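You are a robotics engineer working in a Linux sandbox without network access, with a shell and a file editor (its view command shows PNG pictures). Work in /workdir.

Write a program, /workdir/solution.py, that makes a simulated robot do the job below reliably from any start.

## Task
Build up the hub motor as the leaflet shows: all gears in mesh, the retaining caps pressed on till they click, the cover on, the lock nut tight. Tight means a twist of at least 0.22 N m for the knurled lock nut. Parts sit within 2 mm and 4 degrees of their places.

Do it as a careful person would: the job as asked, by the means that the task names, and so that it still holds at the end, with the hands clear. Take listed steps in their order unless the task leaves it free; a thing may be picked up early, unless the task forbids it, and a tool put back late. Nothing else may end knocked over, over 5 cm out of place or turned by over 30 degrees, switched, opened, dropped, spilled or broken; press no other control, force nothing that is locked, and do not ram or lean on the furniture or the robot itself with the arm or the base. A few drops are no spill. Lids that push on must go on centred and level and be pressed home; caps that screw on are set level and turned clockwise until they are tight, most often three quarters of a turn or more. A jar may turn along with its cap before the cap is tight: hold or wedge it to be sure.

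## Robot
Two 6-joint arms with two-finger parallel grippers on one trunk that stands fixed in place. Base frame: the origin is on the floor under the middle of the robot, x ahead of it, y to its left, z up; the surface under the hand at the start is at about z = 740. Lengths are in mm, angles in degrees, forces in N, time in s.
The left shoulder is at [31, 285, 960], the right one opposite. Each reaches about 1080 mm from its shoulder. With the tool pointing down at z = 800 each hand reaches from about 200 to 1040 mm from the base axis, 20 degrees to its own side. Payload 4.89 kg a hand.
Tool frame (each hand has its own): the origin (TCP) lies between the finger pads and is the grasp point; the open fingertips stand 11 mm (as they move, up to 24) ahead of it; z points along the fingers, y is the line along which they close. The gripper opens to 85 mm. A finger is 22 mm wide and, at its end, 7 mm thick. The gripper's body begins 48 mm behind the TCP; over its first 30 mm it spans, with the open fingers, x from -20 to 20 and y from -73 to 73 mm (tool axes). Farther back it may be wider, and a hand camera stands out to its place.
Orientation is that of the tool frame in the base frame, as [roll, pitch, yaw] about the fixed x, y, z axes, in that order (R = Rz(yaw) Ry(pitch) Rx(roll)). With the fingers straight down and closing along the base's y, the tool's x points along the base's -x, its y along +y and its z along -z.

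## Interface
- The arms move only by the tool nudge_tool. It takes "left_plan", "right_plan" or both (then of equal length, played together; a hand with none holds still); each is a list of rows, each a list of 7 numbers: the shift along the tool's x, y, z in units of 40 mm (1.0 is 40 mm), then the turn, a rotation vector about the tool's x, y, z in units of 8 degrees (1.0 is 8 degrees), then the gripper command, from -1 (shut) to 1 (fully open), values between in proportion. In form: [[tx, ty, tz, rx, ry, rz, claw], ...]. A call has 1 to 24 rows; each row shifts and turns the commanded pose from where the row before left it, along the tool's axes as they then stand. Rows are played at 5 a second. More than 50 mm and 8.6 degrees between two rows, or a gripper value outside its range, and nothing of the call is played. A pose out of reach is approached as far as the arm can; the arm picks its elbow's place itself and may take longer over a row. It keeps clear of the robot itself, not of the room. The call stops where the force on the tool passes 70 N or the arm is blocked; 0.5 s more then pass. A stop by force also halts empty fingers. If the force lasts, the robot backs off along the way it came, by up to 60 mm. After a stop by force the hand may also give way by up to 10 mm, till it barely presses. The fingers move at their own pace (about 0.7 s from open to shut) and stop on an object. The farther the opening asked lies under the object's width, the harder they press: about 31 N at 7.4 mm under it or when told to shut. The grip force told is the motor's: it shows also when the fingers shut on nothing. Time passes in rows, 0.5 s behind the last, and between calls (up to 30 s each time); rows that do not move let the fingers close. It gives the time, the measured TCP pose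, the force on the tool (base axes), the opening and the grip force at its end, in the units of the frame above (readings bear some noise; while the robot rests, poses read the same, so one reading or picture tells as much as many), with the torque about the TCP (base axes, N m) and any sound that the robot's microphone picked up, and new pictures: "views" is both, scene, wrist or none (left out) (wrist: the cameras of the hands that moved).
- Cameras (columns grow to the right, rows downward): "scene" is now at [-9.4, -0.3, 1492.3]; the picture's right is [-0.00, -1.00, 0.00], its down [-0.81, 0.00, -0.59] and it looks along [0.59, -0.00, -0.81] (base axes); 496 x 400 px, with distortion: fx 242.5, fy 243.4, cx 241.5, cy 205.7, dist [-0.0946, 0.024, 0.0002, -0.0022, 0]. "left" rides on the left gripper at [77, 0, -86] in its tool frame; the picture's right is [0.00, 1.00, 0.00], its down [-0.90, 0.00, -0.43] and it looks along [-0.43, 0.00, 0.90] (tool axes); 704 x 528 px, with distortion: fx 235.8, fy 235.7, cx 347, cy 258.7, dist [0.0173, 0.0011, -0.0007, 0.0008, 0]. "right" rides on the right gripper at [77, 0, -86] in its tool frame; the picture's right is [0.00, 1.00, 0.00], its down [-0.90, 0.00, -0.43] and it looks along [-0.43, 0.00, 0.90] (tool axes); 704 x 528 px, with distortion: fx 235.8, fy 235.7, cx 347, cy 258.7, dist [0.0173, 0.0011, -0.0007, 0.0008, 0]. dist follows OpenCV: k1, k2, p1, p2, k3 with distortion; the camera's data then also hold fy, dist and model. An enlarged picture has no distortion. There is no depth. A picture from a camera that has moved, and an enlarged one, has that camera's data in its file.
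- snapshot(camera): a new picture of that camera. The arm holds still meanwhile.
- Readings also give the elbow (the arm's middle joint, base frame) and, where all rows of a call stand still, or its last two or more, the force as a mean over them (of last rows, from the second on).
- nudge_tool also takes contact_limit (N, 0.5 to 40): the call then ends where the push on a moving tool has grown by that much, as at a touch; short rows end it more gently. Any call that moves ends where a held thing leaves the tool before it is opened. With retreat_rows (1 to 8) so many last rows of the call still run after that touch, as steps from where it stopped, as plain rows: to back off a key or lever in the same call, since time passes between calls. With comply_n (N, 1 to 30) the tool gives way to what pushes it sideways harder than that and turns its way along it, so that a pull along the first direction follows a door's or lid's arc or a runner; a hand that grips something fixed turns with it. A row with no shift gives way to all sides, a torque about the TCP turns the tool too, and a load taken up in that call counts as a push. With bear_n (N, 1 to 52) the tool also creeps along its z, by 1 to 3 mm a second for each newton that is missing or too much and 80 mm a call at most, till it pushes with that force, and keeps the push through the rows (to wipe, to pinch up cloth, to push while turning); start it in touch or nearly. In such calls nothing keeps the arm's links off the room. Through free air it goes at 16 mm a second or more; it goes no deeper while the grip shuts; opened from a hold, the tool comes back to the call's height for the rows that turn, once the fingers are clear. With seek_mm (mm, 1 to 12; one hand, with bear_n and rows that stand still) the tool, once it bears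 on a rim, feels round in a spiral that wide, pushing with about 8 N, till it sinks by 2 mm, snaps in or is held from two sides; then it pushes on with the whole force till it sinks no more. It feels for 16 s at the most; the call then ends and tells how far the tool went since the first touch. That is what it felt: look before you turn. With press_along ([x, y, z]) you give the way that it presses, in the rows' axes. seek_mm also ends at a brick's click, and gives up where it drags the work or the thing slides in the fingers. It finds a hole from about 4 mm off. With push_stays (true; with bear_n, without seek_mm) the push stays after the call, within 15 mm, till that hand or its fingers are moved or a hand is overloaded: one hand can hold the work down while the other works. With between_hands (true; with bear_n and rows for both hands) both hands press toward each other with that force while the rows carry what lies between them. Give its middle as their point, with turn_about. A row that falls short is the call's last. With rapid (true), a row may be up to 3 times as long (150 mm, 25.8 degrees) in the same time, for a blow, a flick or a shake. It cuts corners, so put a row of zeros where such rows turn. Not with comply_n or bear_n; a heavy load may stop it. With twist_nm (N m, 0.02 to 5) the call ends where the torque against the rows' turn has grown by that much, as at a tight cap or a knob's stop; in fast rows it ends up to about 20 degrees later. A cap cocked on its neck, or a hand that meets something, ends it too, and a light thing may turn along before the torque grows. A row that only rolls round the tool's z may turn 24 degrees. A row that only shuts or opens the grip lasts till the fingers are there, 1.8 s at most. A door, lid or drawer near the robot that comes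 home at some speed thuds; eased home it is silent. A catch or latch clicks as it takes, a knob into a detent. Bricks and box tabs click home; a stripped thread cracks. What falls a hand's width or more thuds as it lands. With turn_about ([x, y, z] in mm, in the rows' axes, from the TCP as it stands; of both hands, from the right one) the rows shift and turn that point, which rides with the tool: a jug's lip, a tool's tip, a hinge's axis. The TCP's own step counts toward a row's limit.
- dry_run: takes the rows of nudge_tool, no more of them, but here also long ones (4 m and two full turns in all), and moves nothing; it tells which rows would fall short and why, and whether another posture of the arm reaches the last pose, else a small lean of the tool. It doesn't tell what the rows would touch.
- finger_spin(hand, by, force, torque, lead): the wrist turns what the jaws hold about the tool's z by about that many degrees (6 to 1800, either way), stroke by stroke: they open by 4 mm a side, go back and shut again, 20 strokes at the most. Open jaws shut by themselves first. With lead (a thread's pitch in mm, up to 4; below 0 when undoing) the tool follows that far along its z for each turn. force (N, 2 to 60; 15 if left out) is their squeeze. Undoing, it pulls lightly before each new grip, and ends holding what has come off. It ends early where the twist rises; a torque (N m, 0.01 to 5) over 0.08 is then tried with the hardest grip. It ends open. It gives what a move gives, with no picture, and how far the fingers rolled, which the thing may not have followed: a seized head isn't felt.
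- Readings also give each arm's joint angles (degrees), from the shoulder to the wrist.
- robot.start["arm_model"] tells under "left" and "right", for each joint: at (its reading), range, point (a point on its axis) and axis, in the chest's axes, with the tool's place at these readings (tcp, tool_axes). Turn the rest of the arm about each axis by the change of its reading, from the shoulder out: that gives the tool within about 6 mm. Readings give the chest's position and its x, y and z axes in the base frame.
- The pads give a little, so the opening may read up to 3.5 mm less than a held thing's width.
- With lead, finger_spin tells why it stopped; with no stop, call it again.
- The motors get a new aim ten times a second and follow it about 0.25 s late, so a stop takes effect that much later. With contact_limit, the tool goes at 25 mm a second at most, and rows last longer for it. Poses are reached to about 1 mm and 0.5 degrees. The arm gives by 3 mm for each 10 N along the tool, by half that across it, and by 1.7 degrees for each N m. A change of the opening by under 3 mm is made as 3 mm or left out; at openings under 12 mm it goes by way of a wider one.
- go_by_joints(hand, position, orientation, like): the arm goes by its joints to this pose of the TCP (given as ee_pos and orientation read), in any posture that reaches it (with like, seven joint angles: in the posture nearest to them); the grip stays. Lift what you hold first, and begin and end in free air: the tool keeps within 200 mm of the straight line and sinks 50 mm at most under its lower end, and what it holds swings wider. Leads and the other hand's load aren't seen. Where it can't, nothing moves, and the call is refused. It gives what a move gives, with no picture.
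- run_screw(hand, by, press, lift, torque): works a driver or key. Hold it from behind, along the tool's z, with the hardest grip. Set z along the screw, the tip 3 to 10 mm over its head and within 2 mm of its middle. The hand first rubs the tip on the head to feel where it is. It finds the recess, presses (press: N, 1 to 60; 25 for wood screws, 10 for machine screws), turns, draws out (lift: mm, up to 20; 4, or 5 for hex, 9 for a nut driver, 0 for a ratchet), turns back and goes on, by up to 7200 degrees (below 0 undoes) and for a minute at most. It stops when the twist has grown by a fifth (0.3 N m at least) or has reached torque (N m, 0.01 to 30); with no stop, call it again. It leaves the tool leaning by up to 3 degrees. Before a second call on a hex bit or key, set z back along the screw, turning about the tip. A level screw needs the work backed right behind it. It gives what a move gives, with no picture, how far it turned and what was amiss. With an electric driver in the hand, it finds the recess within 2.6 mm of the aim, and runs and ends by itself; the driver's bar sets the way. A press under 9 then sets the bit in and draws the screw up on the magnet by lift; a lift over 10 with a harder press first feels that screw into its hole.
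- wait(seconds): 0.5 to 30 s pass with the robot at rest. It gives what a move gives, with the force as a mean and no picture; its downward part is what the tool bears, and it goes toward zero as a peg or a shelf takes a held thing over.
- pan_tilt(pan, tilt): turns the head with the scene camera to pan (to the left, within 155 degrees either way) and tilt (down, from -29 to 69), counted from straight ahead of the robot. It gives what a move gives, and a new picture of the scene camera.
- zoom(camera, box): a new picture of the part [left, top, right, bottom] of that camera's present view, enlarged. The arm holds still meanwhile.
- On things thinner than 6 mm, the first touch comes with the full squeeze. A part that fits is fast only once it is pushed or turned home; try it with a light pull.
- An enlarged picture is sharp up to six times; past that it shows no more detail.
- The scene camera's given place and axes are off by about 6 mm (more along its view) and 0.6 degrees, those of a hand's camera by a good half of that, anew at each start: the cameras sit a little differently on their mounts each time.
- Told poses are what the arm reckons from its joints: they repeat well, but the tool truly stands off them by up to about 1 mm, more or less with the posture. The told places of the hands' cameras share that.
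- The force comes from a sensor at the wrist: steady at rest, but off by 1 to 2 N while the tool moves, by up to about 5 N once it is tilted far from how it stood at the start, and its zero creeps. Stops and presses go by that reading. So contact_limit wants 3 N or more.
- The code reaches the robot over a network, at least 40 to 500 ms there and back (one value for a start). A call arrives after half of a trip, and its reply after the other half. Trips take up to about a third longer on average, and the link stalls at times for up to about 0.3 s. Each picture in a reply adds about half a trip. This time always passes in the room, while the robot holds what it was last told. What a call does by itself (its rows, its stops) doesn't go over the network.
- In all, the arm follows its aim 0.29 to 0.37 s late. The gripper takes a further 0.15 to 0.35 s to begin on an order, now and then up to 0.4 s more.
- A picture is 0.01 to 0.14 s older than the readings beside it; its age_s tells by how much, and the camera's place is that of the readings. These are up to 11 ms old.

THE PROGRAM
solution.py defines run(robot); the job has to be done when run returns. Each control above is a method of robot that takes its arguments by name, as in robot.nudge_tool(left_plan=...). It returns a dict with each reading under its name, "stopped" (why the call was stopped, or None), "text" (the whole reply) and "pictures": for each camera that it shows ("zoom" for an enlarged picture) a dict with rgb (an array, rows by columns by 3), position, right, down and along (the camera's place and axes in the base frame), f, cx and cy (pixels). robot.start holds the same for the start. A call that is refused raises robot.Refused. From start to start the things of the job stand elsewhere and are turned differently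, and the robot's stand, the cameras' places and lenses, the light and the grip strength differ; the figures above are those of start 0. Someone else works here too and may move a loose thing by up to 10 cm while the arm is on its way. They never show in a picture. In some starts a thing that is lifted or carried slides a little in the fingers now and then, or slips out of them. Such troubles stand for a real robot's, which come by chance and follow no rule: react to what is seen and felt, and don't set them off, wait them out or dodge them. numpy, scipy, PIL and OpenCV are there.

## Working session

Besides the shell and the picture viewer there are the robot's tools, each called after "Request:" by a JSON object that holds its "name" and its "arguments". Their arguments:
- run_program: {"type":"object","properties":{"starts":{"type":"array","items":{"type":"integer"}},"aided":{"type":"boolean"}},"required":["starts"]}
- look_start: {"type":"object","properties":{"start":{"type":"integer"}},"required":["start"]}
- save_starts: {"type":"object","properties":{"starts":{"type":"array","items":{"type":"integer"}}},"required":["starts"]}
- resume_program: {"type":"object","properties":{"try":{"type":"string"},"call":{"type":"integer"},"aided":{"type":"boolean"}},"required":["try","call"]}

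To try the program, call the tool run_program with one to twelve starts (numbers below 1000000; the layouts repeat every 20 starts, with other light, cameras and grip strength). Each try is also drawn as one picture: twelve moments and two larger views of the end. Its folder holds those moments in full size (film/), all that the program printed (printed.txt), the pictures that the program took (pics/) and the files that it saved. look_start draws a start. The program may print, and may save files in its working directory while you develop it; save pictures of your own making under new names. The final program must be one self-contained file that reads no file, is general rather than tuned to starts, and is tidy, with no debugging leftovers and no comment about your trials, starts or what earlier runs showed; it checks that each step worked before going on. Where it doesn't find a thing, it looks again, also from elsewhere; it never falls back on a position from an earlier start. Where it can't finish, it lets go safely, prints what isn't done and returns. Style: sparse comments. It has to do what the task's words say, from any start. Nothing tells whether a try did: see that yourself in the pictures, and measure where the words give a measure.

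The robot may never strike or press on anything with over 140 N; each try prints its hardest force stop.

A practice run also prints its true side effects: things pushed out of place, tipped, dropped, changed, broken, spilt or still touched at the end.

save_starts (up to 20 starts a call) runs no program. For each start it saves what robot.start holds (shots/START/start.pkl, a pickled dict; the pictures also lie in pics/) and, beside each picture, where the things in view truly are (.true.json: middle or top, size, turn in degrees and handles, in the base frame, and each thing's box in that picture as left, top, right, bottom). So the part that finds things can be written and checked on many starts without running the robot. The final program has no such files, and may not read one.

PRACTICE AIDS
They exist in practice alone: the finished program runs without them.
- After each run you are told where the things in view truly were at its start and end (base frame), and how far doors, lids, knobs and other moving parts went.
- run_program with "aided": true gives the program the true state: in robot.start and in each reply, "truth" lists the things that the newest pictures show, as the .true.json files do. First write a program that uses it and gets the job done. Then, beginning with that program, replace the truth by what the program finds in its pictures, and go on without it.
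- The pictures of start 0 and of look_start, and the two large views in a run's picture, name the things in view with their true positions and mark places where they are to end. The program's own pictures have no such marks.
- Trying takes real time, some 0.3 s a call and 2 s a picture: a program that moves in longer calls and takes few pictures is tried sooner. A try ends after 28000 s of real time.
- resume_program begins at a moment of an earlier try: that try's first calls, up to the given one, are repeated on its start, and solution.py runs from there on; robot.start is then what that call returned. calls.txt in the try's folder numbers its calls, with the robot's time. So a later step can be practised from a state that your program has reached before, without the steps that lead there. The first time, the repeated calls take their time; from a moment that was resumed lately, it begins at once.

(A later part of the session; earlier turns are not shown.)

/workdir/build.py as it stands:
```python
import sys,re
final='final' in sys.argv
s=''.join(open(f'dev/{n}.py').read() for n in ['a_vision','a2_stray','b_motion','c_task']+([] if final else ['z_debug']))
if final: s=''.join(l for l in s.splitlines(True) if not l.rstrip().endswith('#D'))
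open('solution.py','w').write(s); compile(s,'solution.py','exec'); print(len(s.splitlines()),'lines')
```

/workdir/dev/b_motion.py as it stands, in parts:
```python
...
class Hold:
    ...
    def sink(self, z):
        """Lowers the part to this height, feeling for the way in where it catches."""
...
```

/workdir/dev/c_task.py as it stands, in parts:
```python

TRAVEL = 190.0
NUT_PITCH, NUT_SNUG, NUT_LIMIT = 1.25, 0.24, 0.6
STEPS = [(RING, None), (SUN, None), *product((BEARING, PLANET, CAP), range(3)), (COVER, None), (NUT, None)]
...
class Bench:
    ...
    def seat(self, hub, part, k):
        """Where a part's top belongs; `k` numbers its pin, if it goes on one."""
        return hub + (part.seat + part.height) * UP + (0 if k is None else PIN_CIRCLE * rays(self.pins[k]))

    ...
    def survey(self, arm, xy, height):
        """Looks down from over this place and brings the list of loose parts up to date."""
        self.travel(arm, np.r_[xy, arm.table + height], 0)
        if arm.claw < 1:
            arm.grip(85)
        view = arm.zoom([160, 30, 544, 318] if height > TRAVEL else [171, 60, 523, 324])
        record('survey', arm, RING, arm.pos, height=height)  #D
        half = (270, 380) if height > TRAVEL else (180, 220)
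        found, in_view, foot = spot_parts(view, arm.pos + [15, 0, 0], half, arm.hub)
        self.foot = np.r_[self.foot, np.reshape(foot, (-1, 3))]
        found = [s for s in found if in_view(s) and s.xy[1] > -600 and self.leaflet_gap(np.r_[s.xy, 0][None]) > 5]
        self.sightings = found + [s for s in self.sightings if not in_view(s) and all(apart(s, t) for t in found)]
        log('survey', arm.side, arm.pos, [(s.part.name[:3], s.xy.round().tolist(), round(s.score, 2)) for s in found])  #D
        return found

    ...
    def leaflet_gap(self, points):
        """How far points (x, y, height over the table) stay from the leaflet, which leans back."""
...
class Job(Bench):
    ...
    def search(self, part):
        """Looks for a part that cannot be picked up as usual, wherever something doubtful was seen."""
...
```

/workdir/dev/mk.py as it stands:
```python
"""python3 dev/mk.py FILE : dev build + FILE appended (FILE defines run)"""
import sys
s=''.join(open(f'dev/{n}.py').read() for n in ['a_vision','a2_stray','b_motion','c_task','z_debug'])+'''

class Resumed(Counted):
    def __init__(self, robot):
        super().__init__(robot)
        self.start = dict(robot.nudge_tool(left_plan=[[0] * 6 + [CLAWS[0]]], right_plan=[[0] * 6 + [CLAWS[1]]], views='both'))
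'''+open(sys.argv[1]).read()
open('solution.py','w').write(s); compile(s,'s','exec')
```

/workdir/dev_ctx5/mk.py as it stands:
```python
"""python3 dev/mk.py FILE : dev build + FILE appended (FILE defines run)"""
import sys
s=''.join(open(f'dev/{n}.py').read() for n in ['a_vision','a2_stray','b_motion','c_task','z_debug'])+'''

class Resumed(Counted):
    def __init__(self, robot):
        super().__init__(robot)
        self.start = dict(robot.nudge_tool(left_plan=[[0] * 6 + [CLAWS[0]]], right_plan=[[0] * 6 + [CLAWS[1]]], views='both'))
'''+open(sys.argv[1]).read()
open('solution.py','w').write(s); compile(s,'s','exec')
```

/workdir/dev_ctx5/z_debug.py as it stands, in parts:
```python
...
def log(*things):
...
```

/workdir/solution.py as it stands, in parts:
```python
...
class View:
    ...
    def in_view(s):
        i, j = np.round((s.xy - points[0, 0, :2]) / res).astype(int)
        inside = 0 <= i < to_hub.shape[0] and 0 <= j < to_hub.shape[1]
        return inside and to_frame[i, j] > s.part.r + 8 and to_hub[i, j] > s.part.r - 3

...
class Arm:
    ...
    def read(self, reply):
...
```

```bash
cd /workdir; python3 - <<'E'
def sub(path, a, b):
    s=open(path).read(); assert s.count(a)==1,(path,a,s.count(a)); open(path,'w').write(s.replace(a,b))
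c='dev/c_task.py'
sub(c,"""        found = [s for s in found if in_view(s) and s.xy[1] > -600 and self.leaflet_gap(np.r_[s.xy, 0][None]) > 5]
""","""        found = [s for s in found if in_view(s) and np.linalg.norm(s.xy - self.hub[:2]) < WORK_RADIUS
                 and self.leaflet_gap(np.r_[s.xy, 0][None]) > 5]
""")
sub(c,"TRAVEL = 190.0\n","TRAVEL, WORK_RADIUS = 190.0, 600.0\n")
E
python3 build.py final; python3 tmp/lint.py; awk 'length>120{print FILENAME": "FNR": "length}' solution.py; grep -n -i -E 'log\(|record\(|FAULT|NUTLOG|open\(|truth|debug' solution.py; sed -n '/^class Job/,$p' solution.py | sed -n '/def look_in/,$p'
```

```text
1197 lines
never read ['run', '_']
undefined []
attrs w/o store []
66:    r, g, b = np.moveaxis(np.log(rgb + 10), -1, 0)
129:    level = np.log(view.sample(points) + 6)
240:    level = np.log(rgb + 10) if edge.way else tone(rgb, edge.tone)
256:    mid, face = (np.log(view.sample(top + u * (r + np.linspace(-0.4, 0.4, 5))[:, None]).mean(1) + 10)
370:    gy, gx = np.gradient(cv2.GaussianBlur(np.log(view.image + 10), (0, 0), grain) * grain / 0.03, axis=(0, 1))
420:    rng = np.random.default_rng(0)
917:                    crowding = np.log(np.exp(-room).sum() + np.exp(-self.leaflet_gap(points)) + 0.1) * 2.5
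    def look_in(self, arm, turn=0):
        """A view of the hub from between two pins."""
        yaw = arm.turn_near(self.pins[0] + 60, arm.hub, 120)
        self.travel(arm, arm.hub + 95 * UP, arm.turn_near(yaw + turn, arm.hub))
        arm.grip(85)
        return arm.look(arm.hub + 12 * UP, 70)

    def not_seen(self, arm, steps, raised=0):
        """Those steps whose part is not seen in its place, or so much over it, from any side."""
        for turn in (0, 105, -105):
            if steps:
                view = self.look_in(arm, turn)
                steps = {step for step in steps if not shows(view, step[0], self.seat(arm.hub, *step) + raised * UP)}
        return steps

    def read_teeth(self, arm):
        view = self.look_in(arm)
        self.ring_phase = refine(view, RING, arm.hub + RING.height * UP, UP, 0).phase
        self.sun_phase = tooth_phase(view, SUN.teeth, arm.hub + SUN.height * UP, np.eye(3))

    def mesh_yaws(self, hold, pin, yaw):
        """The yaws near this one at which a planet's teeth fit into the sun gear and into the ring gear."""
        ring = yaw + wrap(pin - (66 * (pin - self.ring_phase) / 360 + 0.5) * 15 - hold.phase - yaw, 15)
        sun = ring + wrap(pin + (18 * (pin - self.sun_phase) / 360 + 0.5) * 15 - hold.phase - ring, 15)
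        return ring if any(part is PLANET for part, _ in self.fitted) else sun, ring

    def insert(self, hold, seat, pin, yaw):
        """Lowers the part into its place; True once it is far enough in to be let go."""
        part = hold.part
        over = seat + (part.entry + 5) * UP
        for _ in range(4):
            hold.bring(over, yaw, step=8, settle=2, contact_limit=10)
            if not hold.check():
                return False
            if part is PLANET:
                first, yaw = self.mesh_yaws(hold, pin, yaw)
                hold.aim(over, first)
                if not hold.sink(seat[2] + 15):
                    continue
                hold.aim(np.r_[seat[:2], hold.top[2]], yaw)
            else:
                hold.aim(over, yaw)
            done = hold.sink(seat[2] + part.release)
            if done:
                return True
        return False

    def leave_ring(self, arm):
        """Draws the fingers off the ring gear, whose teeth may cling to them."""
        low, yaw = arm.pos, arm.yaw
        for opening in (14, 22, 28):
            arm.grip(opening)
            for swing in (4, -4, 0) if opening > 14 else ():
                arm.move(low, yaw + swing, settle=1)
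            arm.rise(low[2] + 20, step=5)
            arm.grip(0)
            if arm.opening < 3:
                return
            arm.move(low, yaw, step=2, contact_limit=7)
        arm.grip(28)
        raise Trouble('the ring gear does not come off the fingers')

    def feel(self, arm, top, opening, force, yaw):
        """Sets the fingertips on a point and presses with this force; returns how high over it they end."""
        goal = top + tips(opening) * UP
        arm.grip(opening)
        if not (arm.move(np.r_[goal[:2], arm.pos[2]], yaw, step=5, contact_limit=10)
                and arm.move(np.r_[goal[:2], min(arm.pos[2], goal[2] + 14)], step=4, contact_limit=5)):
            return np.inf
        if arm.move(goal + 4 * UP, step=2, contact_limit=4) and arm.move(goal - 4 * UP, step=1, contact_limit=4):
            return -np.inf
        if force:
            arm.play(arm.still(10), bear_n=force)
        return arm.pos[2] - goal[2]

    def press_ring(self, arm, seat, yaw):
        """Presses the ring gear down in three places, and in from where it rides on the lip; True once level."""
        for _ in range(3):
            level = True
            for way in rays(self.pins + 60):
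                arm.rise(seat[2] + tips(0) + 16)
                height = self.feel(arm, seat + 53 * way, 0, 10, yaw)
                level = level and abs(height) < 0.7
                if 0.7 <= height < 4:
                    arm.move(arm.pos - 2 * way, step=0.5, bear_n=10)
            if level:
                return True
        return False

    def press_home(self, arm, part, seat, yaw):
        """Presses a part that was let go into its place; True if it is felt to sit there."""
        if part is RING:
            return self.press_ring(arm, seat, yaw)
        opening = {SUN: 15, BEARING: 11, PLANET: 25, CAP: 0, COVER: 17, NUT: 17}[part]
        forces = {SUN: (0, 12, 20), PLANET: (0, 12, 20), CAP: (35, 45)}.get(part, (12, 20))
        for force in forces:
            arm.rise(seat[2] + part.release + tips(0) + 8, step=10)
            if -1.5 < self.feel(arm, seat, opening, force, yaw) < 0.8 and (part is not CAP or 'snap' in arm.heard):
                return True
        return False

    def tighten(self, arm, seat):
        """Spins the nut down till it withstands the twist, then wrings it on for a margin; True if it did."""
        height = NUT.release
        for _ in range(8):
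            arm.grip(NUT.width + 12)
            arm.move(grasp_point(NUT, seat + height * UP, down(0)), arm.yaw, step=3, contact_limit=10)
            reply = arm.read(self.robot.finger_spin(hand=arm.side, by=900, lead=NUT_PITCH, torque=NUT_SNUG, force=20))
            height = max(0, height - NUT_PITCH * reply.get('fingers rolled', 0) / 360)
            if reply['stopped'] and height < 1.5:
                break
        if not reply['stopped']:
            return False
        arm.grip(NUT.width + 12)
        for _ in range(12):
            arm.move(grasp_point(NUT, seat - UP, down(0)), arm.neutral(seat) + 48, settle=2)
            if arm.wring(NUT_LIMIT):
                break
        return True

    def place(self, hold, k, yaw):
        """Puts a held part in its place and checks it; one that does not sit there goes back to the table."""
        arm, part = hold.arm, hold.part
        seat, pin = self.seat(arm.hub, part, k), None if k is None else self.pins[k]
        try:
            if not (self.carry(hold, seat, pin, yaw) and self.insert(hold, seat, pin, yaw)):
                self.put_back(hold)
                return
            if part is RING:
                self.leave_ring(arm)
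            else:
                arm.grip(part.width + 5)
            there, xy = True, seat[:2]
        except Lost:
            xy = hold.top[:2]
            arm.grip(part.width + 5)
            arm.rise(arm.pos[2] + 20, step=5)
            there = (np.linalg.norm(xy - seat[:2]) < 15
                     and not self.not_seen(arm, {(part, k)}, part.release * (part in (CAP, NUT))))
        if there and (part is not NUT or self.tighten(arm, seat)) and self.press_home(arm, part, seat, yaw):
            self.fitted.add((part, k))
            self.fitted -= self.not_seen(arm, {step for step in self.fitted if step[0] is part})
            if (part, k) in self.fitted:
                return
        others = [np.r_[s.xy, arm.table + part.height / 2] for s in self.sightings if s.part is part]
        if not self.recover(part, xy, others) and 20 < np.linalg.norm(xy - self.hub[:2]) < 90 + part.r:
            self.recover(part, self.hub[:2], others)

    def fit(self, part, k):
        """One go at a step."""
        yaw = self.pins[0] + 30 * (part is RING) if k is None else wrap(self.pins[k], 180)
        aside = 0 if k is None else 130 * rays(self.pins[k])
        if part is PLANET:
            self.read_teeth(self.last_arm)
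        hold = self.pick(part, (self.hub + aside)[:2], yaw)
        if hold:
            self.last_arm = hold.arm
            self.place(hold, k, yaw)
        else:
            self.search(part)

    def steps_left(self):
        return [step for step in STEPS if step not in self.fitted]

    def assemble(self):
        self.find_hub()
        for arm in self.arms:
            self.learn_hub(arm)
            for dx in (-130, 120):
                self.survey(arm, self.hub[:2] + [dx, 200 * arm.sign], 320)
        goes = Counter()
        while self.steps_left():
            part, k = self.steps_left()[0]
            goes[part, k] += 1
            if goes[part, k] > 10:
                raise Trouble(f'the {part.name} could not be put in')
            self.fit(part, k)

    def leave(self):
        """Puts down what is still held and takes both hands away."""
        for arm in sorted(self.arms, key=lambda a: a.pos[2]):
            with suppress(Lost, self.robot.Refused):
                if arm.held_width:
                    arm.move(np.r_[arm.pos[:2], TABLE_Z], step=3, contact_limit=5)
                    arm.grip(arm.opening + 10)
            with suppress(self.robot.Refused):
                self.park(arm)


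def run(robot):
    job = Job(robot)
    try:
        job.assemble()
        print('The hub motor is built up.')
    except Exception as trouble:
        missing = ', '.join(part.name for part, _ in job.steps_left())
        print(f'Not finished: {trouble}. Still to be fitted: {missing}.')
    job.leave()
```

```bash
cd /workdir; python3 - <<'E'
def sub(path, a, b):
    s=open(path).read(); assert s.count(a)==1,(path,a,s.count(a)); open(path,'w').write(s.replace(a,b))
c='dev/c_task.py'
sub(c,"""            done = hold.sink(seat[2] + part.release)
            log('down', hold.top - seat, hold.arm.force, done)  #D
            if done:
                return True
""","""            if hold.sink(seat[2] + part.release):
                log('down', hold.top - seat, hold.arm.force)  #D
                return True
""")
E
cat dev/x_faults.py; python3 dev/mk.py dev/x_faults.py
```

```text
STATE = dict(rng=None, plan={}, done=set())
RATE = 0.3


def FAULT(job, hold, where, seat=None):
    arm, part = hold.arm, hold.part
    if STATE['rng'] is None:
        STATE['rng'] = np.random.default_rng(int(abs(arm.first_pos[0] * 10 + arm.first_pos[1] * 1000)) + 1)
    rng, k = STATE['rng'], len(job.fitted)
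    if k not in STATE['plan']:
        STATE['plan'][k] = rng.choice(['way', 'way', 'hub', 'hub', 'over']) if rng.random() < RATE else None
    if STATE['plan'][k] != where or k in STATE['done']:
        return
    STATE['done'].add(k)
    if where == 'way':
        others = [s for s in job.sightings if s.part is not ODDMENT and s.score > 0.6 and 20 < np.linalg.norm(s.xy - hold.top[:2]) < 260
                  and np.linalg.norm(s.xy - job.hub[:2]) > 110 + part.r and s.xy[0] < job.hub[0] + 140]
        if not others:
            return
        s = others[rng.integers(len(others))]
        xy = s.xy + rays(rng.uniform(0, 360))[:2] * (s.part.r + part.r) * np.sqrt(rng.uniform(0.05, 0.8))
        job.travel(arm, np.r_[xy + (arm.pos - hold.top)[:2], arm.table + 190], arm.yaw)
        hold.bring(np.r_[xy, arm.table + max(27, s.part.height + 8) + part.height], arm.yaw)
        where += ' ' + s.part.name
    elif where == 'hub':
        top = hold.top
        hold.bring(np.r_[seat[:2] + (top - seat)[:2] * rng.uniform(0.05, 0.45), top[2]], arm.yaw, step=15)
    else:
        hold.bring(hold.top + rays(rng.uniform(0, 360)) * rng.uniform(0, 5), arm.yaw)
    log('FAULT', k, part.name, where, hold.top - arm.hub)
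    print('F', part.name.split()[0], where.split()[0], end='; ')
    arm.claw = (part.width + (8 if part is not RING else 20)) / 42.5 - 1
    arm.play(arm.still(5))
    arm.claw = -1.0
    arm.play(arm.still(5))
```

Request:
{"name": "run_program", "arguments": {"starts": [154,155,156,157,158,159], "aided": true}}

```text
start 154: the program ran to its end; ended at 1469 s after 725 calls; force stops 0; side effects: none; picture: runs/035_start154/film.png
truly, at the start (base frame, mm): ring gear middle [378.0, 120.0, 746.0], turned 141.0 degrees; sun gear middle [541.0, 343.0, 749.0], turned 63.0 degrees; ball bearing middle [538.0, -336.0, 746.0], turned -20.0 degrees; planet gear middle [686.0, -36.0, 747.0], turned -136.0 degrees; ball bearing middle [643.0, -334.0, 746.0], turned 159.0 degrees; planet gear middle [656.0, -175.0, 747.0], turned 136.0 degrees; ball bearing middle [724.0, -222.0, 746.0], turned -41.0 degrees; planet gear middle [462.0, -139.0, 747.0], turned -142.0 degrees; side cover middle [657.0, 184.0, 760.0], turned -83.0 degrees; retaining cap middle [607.0, -279.0, 744.0], turned 93.0 degrees; retaining cap middle [351.0, -92.0, 744.0], turned -78.0 degrees; retaining cap middle [528.0, -184.0, 744.0], turned 159.0 degrees; knurled lock nut middle [647.0, 365.0, 746.0], turned -41.0 degrees
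truly, at the end (base frame, mm): side cover middle [556.0, 0.0, 825.0], turned -83.0 degrees; knurled lock nut middle [556.0, 0.0, 852.0], turned -69.0 degrees; battery cell middle [541.0, -720.0, 781.0], turned -90.0 degrees; battery cell middle [591.0, -720.0, 781.0], turned -90.0 degrees; battery cell middle [541.0, -770.0, 781.0], turned -90.0 degrees; battery cell middle [591.0, -770.0, 781.0], turned -90.0 degrees
F ball hub; The hub motor is built up.

start 155: the program ran to its end; ended at 1679 s after 809 calls; force stops 0; side effects: none; picture: runs/035_start155/film.png
truly, at the start (base frame, mm): ring gear middle [605.0, 427.0, 746.0], turned -175.0 degrees; sun gear middle [502.0, 306.0, 749.0], turned -13.0 degrees; ball bearing middle [655.0, -248.0, 746.0], turned -136.0 degrees; planet gear middle [809.0, -27.0, 747.0], turned -2.0 degrees; ball bearing middle [811.0, -115.0, 746.0], turned 20.0 degrees; planet gear middle [695.0, -105.0, 747.0], turned 32.0 degrees; ball bearing middle [854.0, -255.0, 746.0], turned -28.0 degrees; planet gear middle [607.0, -311.0, 747.0], turned -76.0 degrees; side cover middle [750.0, 274.0, 760.0], turned 83.0 degrees; retaining cap middle [757.0, -114.0, 744.0], turned 79.0 degrees; retaining cap middle [500.0, -182.0, 744.0], turned -34.0 degrees; retaining cap middle [777.0, 117.0, 744.0], turned 74.0 degrees; knurled lock nut middle [648.0, 163.0, 746.0], turned 51.0 degrees
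truly, at the end (base frame, mm): side cover middle [656.0, 50.0, 825.0], turned 86.0 degrees; knurled lock nut middle [656.0, 50.0, 852.0], turned 112.0 degrees; battery cell middle [641.0, -670.0, 781.0], turned -90.0 degrees; battery cell middle [691.0, -670.0, 781.0], turned -90.0 degrees; battery cell middle [641.0, -720.0, 781.0], turned -90.0 degrees
F planet over; F side over; The hub motor is built up.

start 156: the program ran to its end; ended at 1856 s after 899 calls; force stops 0; side effects: none; picture: runs/035_start156/film.png
truly, at the start (base frame, mm): ring gear middle [423.0, 61.0, 746.0], turned 122.0 degrees; sun gear middle [386.0, 190.0, 749.0], turned 39.0 degrees; ball bearing middle [377.0, -323.0, 746.0], turned 108.0 degrees; planet gear middle [495.0, -374.0, 747.0], turned -62.0 degrees; ball bearing middle [405.0, -257.0, 746.0], turned -143.0 degrees; planet gear middle [398.0, -66.0, 747.0], turned 81.0 degrees; ball bearing middle [616.0, -300.0, 746.0], turned 131.0 degrees; planet gear middle [722.0, -58.0, 747.0], turned 121.0 degrees; side cover middle [693.0, 54.0, 760.0], turned -91.0 degrees; retaining cap middle [393.0, -162.0, 744.0], turned -64.0 degrees; retaining cap middle [695.0, -326.0, 744.0], turned 88.0 degrees; retaining cap middle [522.0, -179.0, 744.0], turned -98.0 degrees; knurled lock nut middle [651.0, 216.0, 746.0], turned 35.0 degrees; leaflet middle [869.0, -80.0, 873.0], turned -90.0 degrees
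truly, at the end (base frame, mm): side cover middle [556.0, -50.0, 825.0], turned -91.0 degrees; knurled lock nut middle [556.0, -50.0, 852.0], turned 18.0 degrees; battery cell middle [541.0, -770.0, 781.0], turned -90.0 degrees; battery cell middle [591.0, -770.0, 781.0], turned -90.0 degrees
F ball hub; F planet hub; F planet over; The hub motor is built up.

start 157: the program ran to its end; ended at 1988 s after 940 calls; force stops 0; side effects: none; picture: runs/035_start157/film.png
truly, at the start (base frame, mm): ring gear middle [499.0, 126.0, 746.0], turned 176.0 degrees; sun gear middle [541.0, 390.0, 749.0], turned 155.0 degrees; ball bearing middle [785.0, -305.0, 746.0], turned -115.0 degrees; planet gear middle [679.0, -284.0, 747.0], turned 99.0 degrees; ball bearing middle [417.0, -70.0, 746.0], turned 152.0 degrees; planet gear middle [595.0, -257.0, 747.0], turned -41.0 degrees; ball bearing middle [673.0, -150.0, 746.0], turned -179.0 degrees; planet gear middle [586.0, -140.0, 747.0], turned -82.0 degrees; side cover middle [690.0, 174.0, 760.0], turned -87.0 degrees; retaining cap middle [489.0, -103.0, 744.0], turned -179.0 degrees; retaining cap middle [723.0, 33.0, 744.0], turned 28.0 degrees; retaining cap middle [356.0, -116.0, 744.0], turned -158.0 degrees; knurled lock nut middle [603.0, 340.0, 746.0], turned 158.0 degrees; leaflet middle [872.0, -47.0, 873.0], turned -90.0 degrees
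truly, at the end (base frame, mm): side cover middle [557.0, 0.0, 825.0], turned -87.0 degrees; knurled lock nut middle [556.0, 0.0, 852.0], turned 135.0 degrees; battery cell middle [541.0, -720.0, 781.0], turned -90.0 degrees; battery cell middle [591.0, -720.0, 781.0], turned -90.0 degrees; battery cell middle [541.0, -770.0, 781.0], turned -90.0 degrees; battery cell middle [591.0, -770.0, 781.0], turned -90.0 degrees
F sun way; F planet hub; F side way; The hub motor is built up.

start 158: the program ran to its end; ended at 1978 s after 917 calls; force stops 0; side effects: none; picture: runs/035_start158/film.png
truly, at the start (base frame, mm): ring gear middle [529.0, 431.0, 746.0], turned -68.0 degrees; sun gear middle [701.0, 73.0, 749.0], turned -75.0 degrees; ball bearing middle [606.0, -177.0, 746.0], turned -27.0 degrees; planet gear middle [690.0, -35.0, 747.0], turned -33.0 degrees; ball bearing middle [739.0, -205.0, 746.0], turned 69.0 degrees; planet gear middle [383.0, 23.0, 747.0], turned 142.0 degrees; ball bearing middle [585.0, -311.0, 746.0], turned 63.0 degrees; planet gear middle [613.0, -115.0, 747.0], turned 90.0 degrees; side cover middle [653.0, 219.0, 760.0], turned -97.0 degrees; retaining cap middle [513.0, 166.0, 744.0], turned -20.0 degrees; retaining cap middle [494.0, -122.0, 744.0], turned -9.0 degrees; retaining cap middle [499.0, -195.0, 744.0], turned -57.0 degrees; knurled lock nut middle [533.0, 215.0, 746.0], turned 8.0 degrees; leaflet middle [876.0, 4.0, 873.0], turned -91.0 degrees
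truly, at the end (base frame, mm): side cover middle [556.0, 50.0, 825.0], turned -97.0 degrees; knurled lock nut middle [556.0, 50.0, 852.0], turned -52.0 degrees; battery cell middle [541.0, -670.0, 781.0], turned -90.0 degrees; battery cell middle [591.0, -670.0, 781.0], turned -90.0 degrees; battery cell middle [541.0, -720.0, 781.0], turned -90.0 degrees; battery cell middle [591.0, -720.0, 781.0], turned -90.0 degrees; cell block middle [566.0, -720.0, 752.0], turned -90.0 degrees; battery cell middle [541.0, -770.0, 781.0], turned -90.0 degrees; battery cell middle [591.0, -770.0, 781.0], turned -90.0 degrees
F ball way; F retaining way; F lock hub; The hub motor is built up.

start 159: the program ran to its end; ended at 1799 s after 688 calls; force stops 0; side effects: none; picture: runs/035_start159/film.png
truly, at the start (base frame, mm): ring gear middle [432.0, 185.0, 746.0], turned -107.0 degrees; sun gear middle [565.0, 338.0, 749.0], turned 153.0 degrees; ball bearing middle [556.0, -189.0, 746.0], turned -47.0 degrees; planet gear middle [779.0, 25.0, 747.0], turned 153.0 degrees; ball bearing middle [633.0, -60.0, 746.0], turned -73.0 degrees; planet gear middle [589.0, 147.0, 747.0], turned -100.0 degrees; ball bearing middle [659.0, -167.0, 746.0], turned -108.0 degrees; planet gear middle [716.0, -40.0, 747.0], turned -102.0 degrees; side cover middle [730.0, 218.0, 760.0], turned -87.0 degrees; retaining cap middle [735.0, -269.0, 744.0], turned 155.0 degrees; retaining cap middle [685.0, -283.0, 744.0], turned 155.0 degrees; retaining cap middle [786.0, -117.0, 744.0], turned -49.0 degrees; knurled lock nut middle [601.0, 216.0, 746.0], turned 39.0 degrees
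truly, at the end (base frame, mm): ring gear middle [606.0, 50.0, 808.0], turned -107.0 degrees; sun gear middle [606.0, 50.0, 811.0], turned 129.0 degrees; ball bearing middle [638.0, 50.0, 808.0], turned -133.0 degrees; planet gear middle [779.0, 25.0, 747.0], turned 153.0 degrees; ball bearing middle [605.0, 20.0, 813.0], turned -88.0 degrees; planet gear middle [589.0, 147.0, 747.0], turned -100.0 degrees; ball bearing middle [590.0, 77.0, 808.0], turned 145.0 degrees; planet gear middle [716.0, -40.0, 747.0], turned -102.0 degrees; side cover middle [730.0, 218.0, 760.0], turned -87.0 degrees; retaining cap middle [735.0, -269.0, 744.0], turned 155.0 degrees; retaining cap middle [685.0, -283.0, 744.0], turned 155.0 degrees; retaining cap middle [786.0, -117.0, 744.0], turned -49.0 degrees; knurled lock nut middle [601.0, 216.0, 746.0], turned 39.0 degrees; battery cell middle [591.0, -670.0, 781.0], turned -90.0 degrees; battery cell middle [641.0, -670.0, 781.0], turned -90.0 degrees; battery cell middle [591.0, -720.0, 781.0], turned -90.0 degrees
F ring over; F ball hub; F ball way; F ball over; Not finished: no ball bearing was found that could be picked up. Still to be fitted: ball bearing, planet gear, planet gear, planet gear, retaining cap, retaining cap, retaining cap, side cover, lock nut.
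```

```bash
cd /workdir; python3 build.py; for f in runs/0*/log.txt; do if ! grep -q FAULT $f; then grep -H 'LOST [a-z]' $f | grep -v stray; fi; done | python3 -c "
import sys,re,numpy as np
R=[]
for l in sys.stdin:
    m=re.search(r'runs/(\d+)_start(\d+).*LOST (.*?) \[(.*?)\]',l)
    if m: v=np.array(m[4].split(),float); R.append((int(np.hypot(*v[:2])),int(v[2]),m[3].split()[0],m[1]))
print(len(R)); print(sorted(R))"; for f in runs/0*/log.txt; do grep -q FAULT $f || grep -q 'spin' $f && echo $f; done | wc -l; grep -E 'FAULT|stray' runs/035_start159/log.txt | tail -22 | head -13 | cut -c1-170; ls runs/035_start159/film | head -3; grep -l 'no ball bearing' runs/*/printed.txt
```

```text
1307 lines
38
[(31, 41, 'planet', '027'), (32, 38, 'planet', '015'), (122, 40, 'ball', '016'), (123, -21, 'ball', '010'), (123, -21, 'ball', '030'), (123, -6, 'ball', '012'), (123, -6, 'ball', '015'), (123, 32, 'ball', '010'), (124, -26, 'retaining', '029'), (125, -23, 'retaining', '030'), (126, -23, 'lock', '030'), (127, -19, 'lock', '033'), (130, -19, 'planet', '020'), (131, -21, 'planet', '012'), (131, -21, 'planet', '016'), (132, 41, 'planet', '016'), (135, -18, 'lock', '029'), (145, -16, 'sun', '033'), (159, 74, 'ring', '029'), (162, -6, 'ball', '030'), (170, -7, 'ball', '010'), (174, 79, 'side', '033'), (175, -17, 'planet', '027'), (175, 100, 'side', '033'), (175, 104, 'side', '030'), (175, 105, 'side', '020'), (180, -21, 'ring', '020'), (185, -7, 'ball', '012'), (210, 5, 'side', '012'), (214, -23, 'ring', '012'), (222, -15, 'ball', '027'), (232, -21, 'ball', '016'), (246, -6, 'ball', '016'), (261, -8, 'ball', '030'), (285, -26, 'retaining', '015'), (289, -26, 'retaining', '020'), (298, -27, 'retaining', '030'), (344, -7, 'ball', '012')]
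104
#535 t1228 stray ball bearing [-0.92 0.58] [-45.58 19.08 5.96] [0.91 -0.42 -0.06] 0.38 true [28.9  7.6 -0.1] tilt 180
#544 t1262 stray ball bearing [62.27 -68.89] [-5.51 -23.82 10.93] [-0.88 -0.47 0.01] 0.53 true [-0.3 -1.  -0.1] tilt 90
#544 t1262 stray grasp 7.71 [589.99 19.27 836.31] 36.67 -30 55.00
#549 t1292 stray grip [-1.09 -1.87 1.59] 19.70 [-1.10 -2.70 3.90]
#561 t1318 stray ball bearing [-8.83 -23.03] [-4.85 -26.30 11.64] [0.99 0.11 -0.00] 0.59 true [-0.9  0.  -0.7] tilt 90
#561 t1318 stray grasp 14.69 [581.33 19.84 830.15] -168.73 60 -29.74
#567 t1355 stray grip [-4.83 0.26 3.35] 8.10 [0.20 4.60 5.60]
#579 t1378 stray ball bearing [-8.83 -23.03] [1.50 -26.07 11.49] [-0.99 0.12 0.00] 0.60 true [-1.2 -0.2 -0.6] tilt 90
#579 t1378 stray grasp 19.89 [618.59 21.22 838.55] -16.48 15 55.00
#584 t1409 stray grip [2.21 -0.32 6.95] 0.00 [-0.70 -1.40 9.20]
#596 t1434 stray ball bearing [-8.83 -23.03] [-0.79 -30.65 11.26] [-1.00 -0.04 0.01] 0.62 true [-0.9  0.4 -0.4] tilt 90
#596 t1434 stray grasp 15.76 [587.84 16.01 832.28] -168.93 45 -35.00
#601 t1468 stray grip [-3.34 0.19 6.42] 29.60 [0.90 1.60 1.20]
00_0s.png
01_55s.png
02_98s.png
runs/010_start26/printed.txt
runs/017_start64/printed.txt
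runs/018_start64/printed.txt
runs/019_start64/printed.txt
runs/019_start77/printed.txt
runs/030_start136/printed.txt
runs/035_start159/printed.txt
```

```bash
cd /workdir && python3 build.py final && python3 tmp/lint.py && wc -l solution.py && ls
```

```text
1196 lines
never read ['run', '_']
undefined []
attrs w/o store []
1196 solution.py
build.py
dev
dev_ctx5
pics
runs
shots
solution.py
start0
tmp
```

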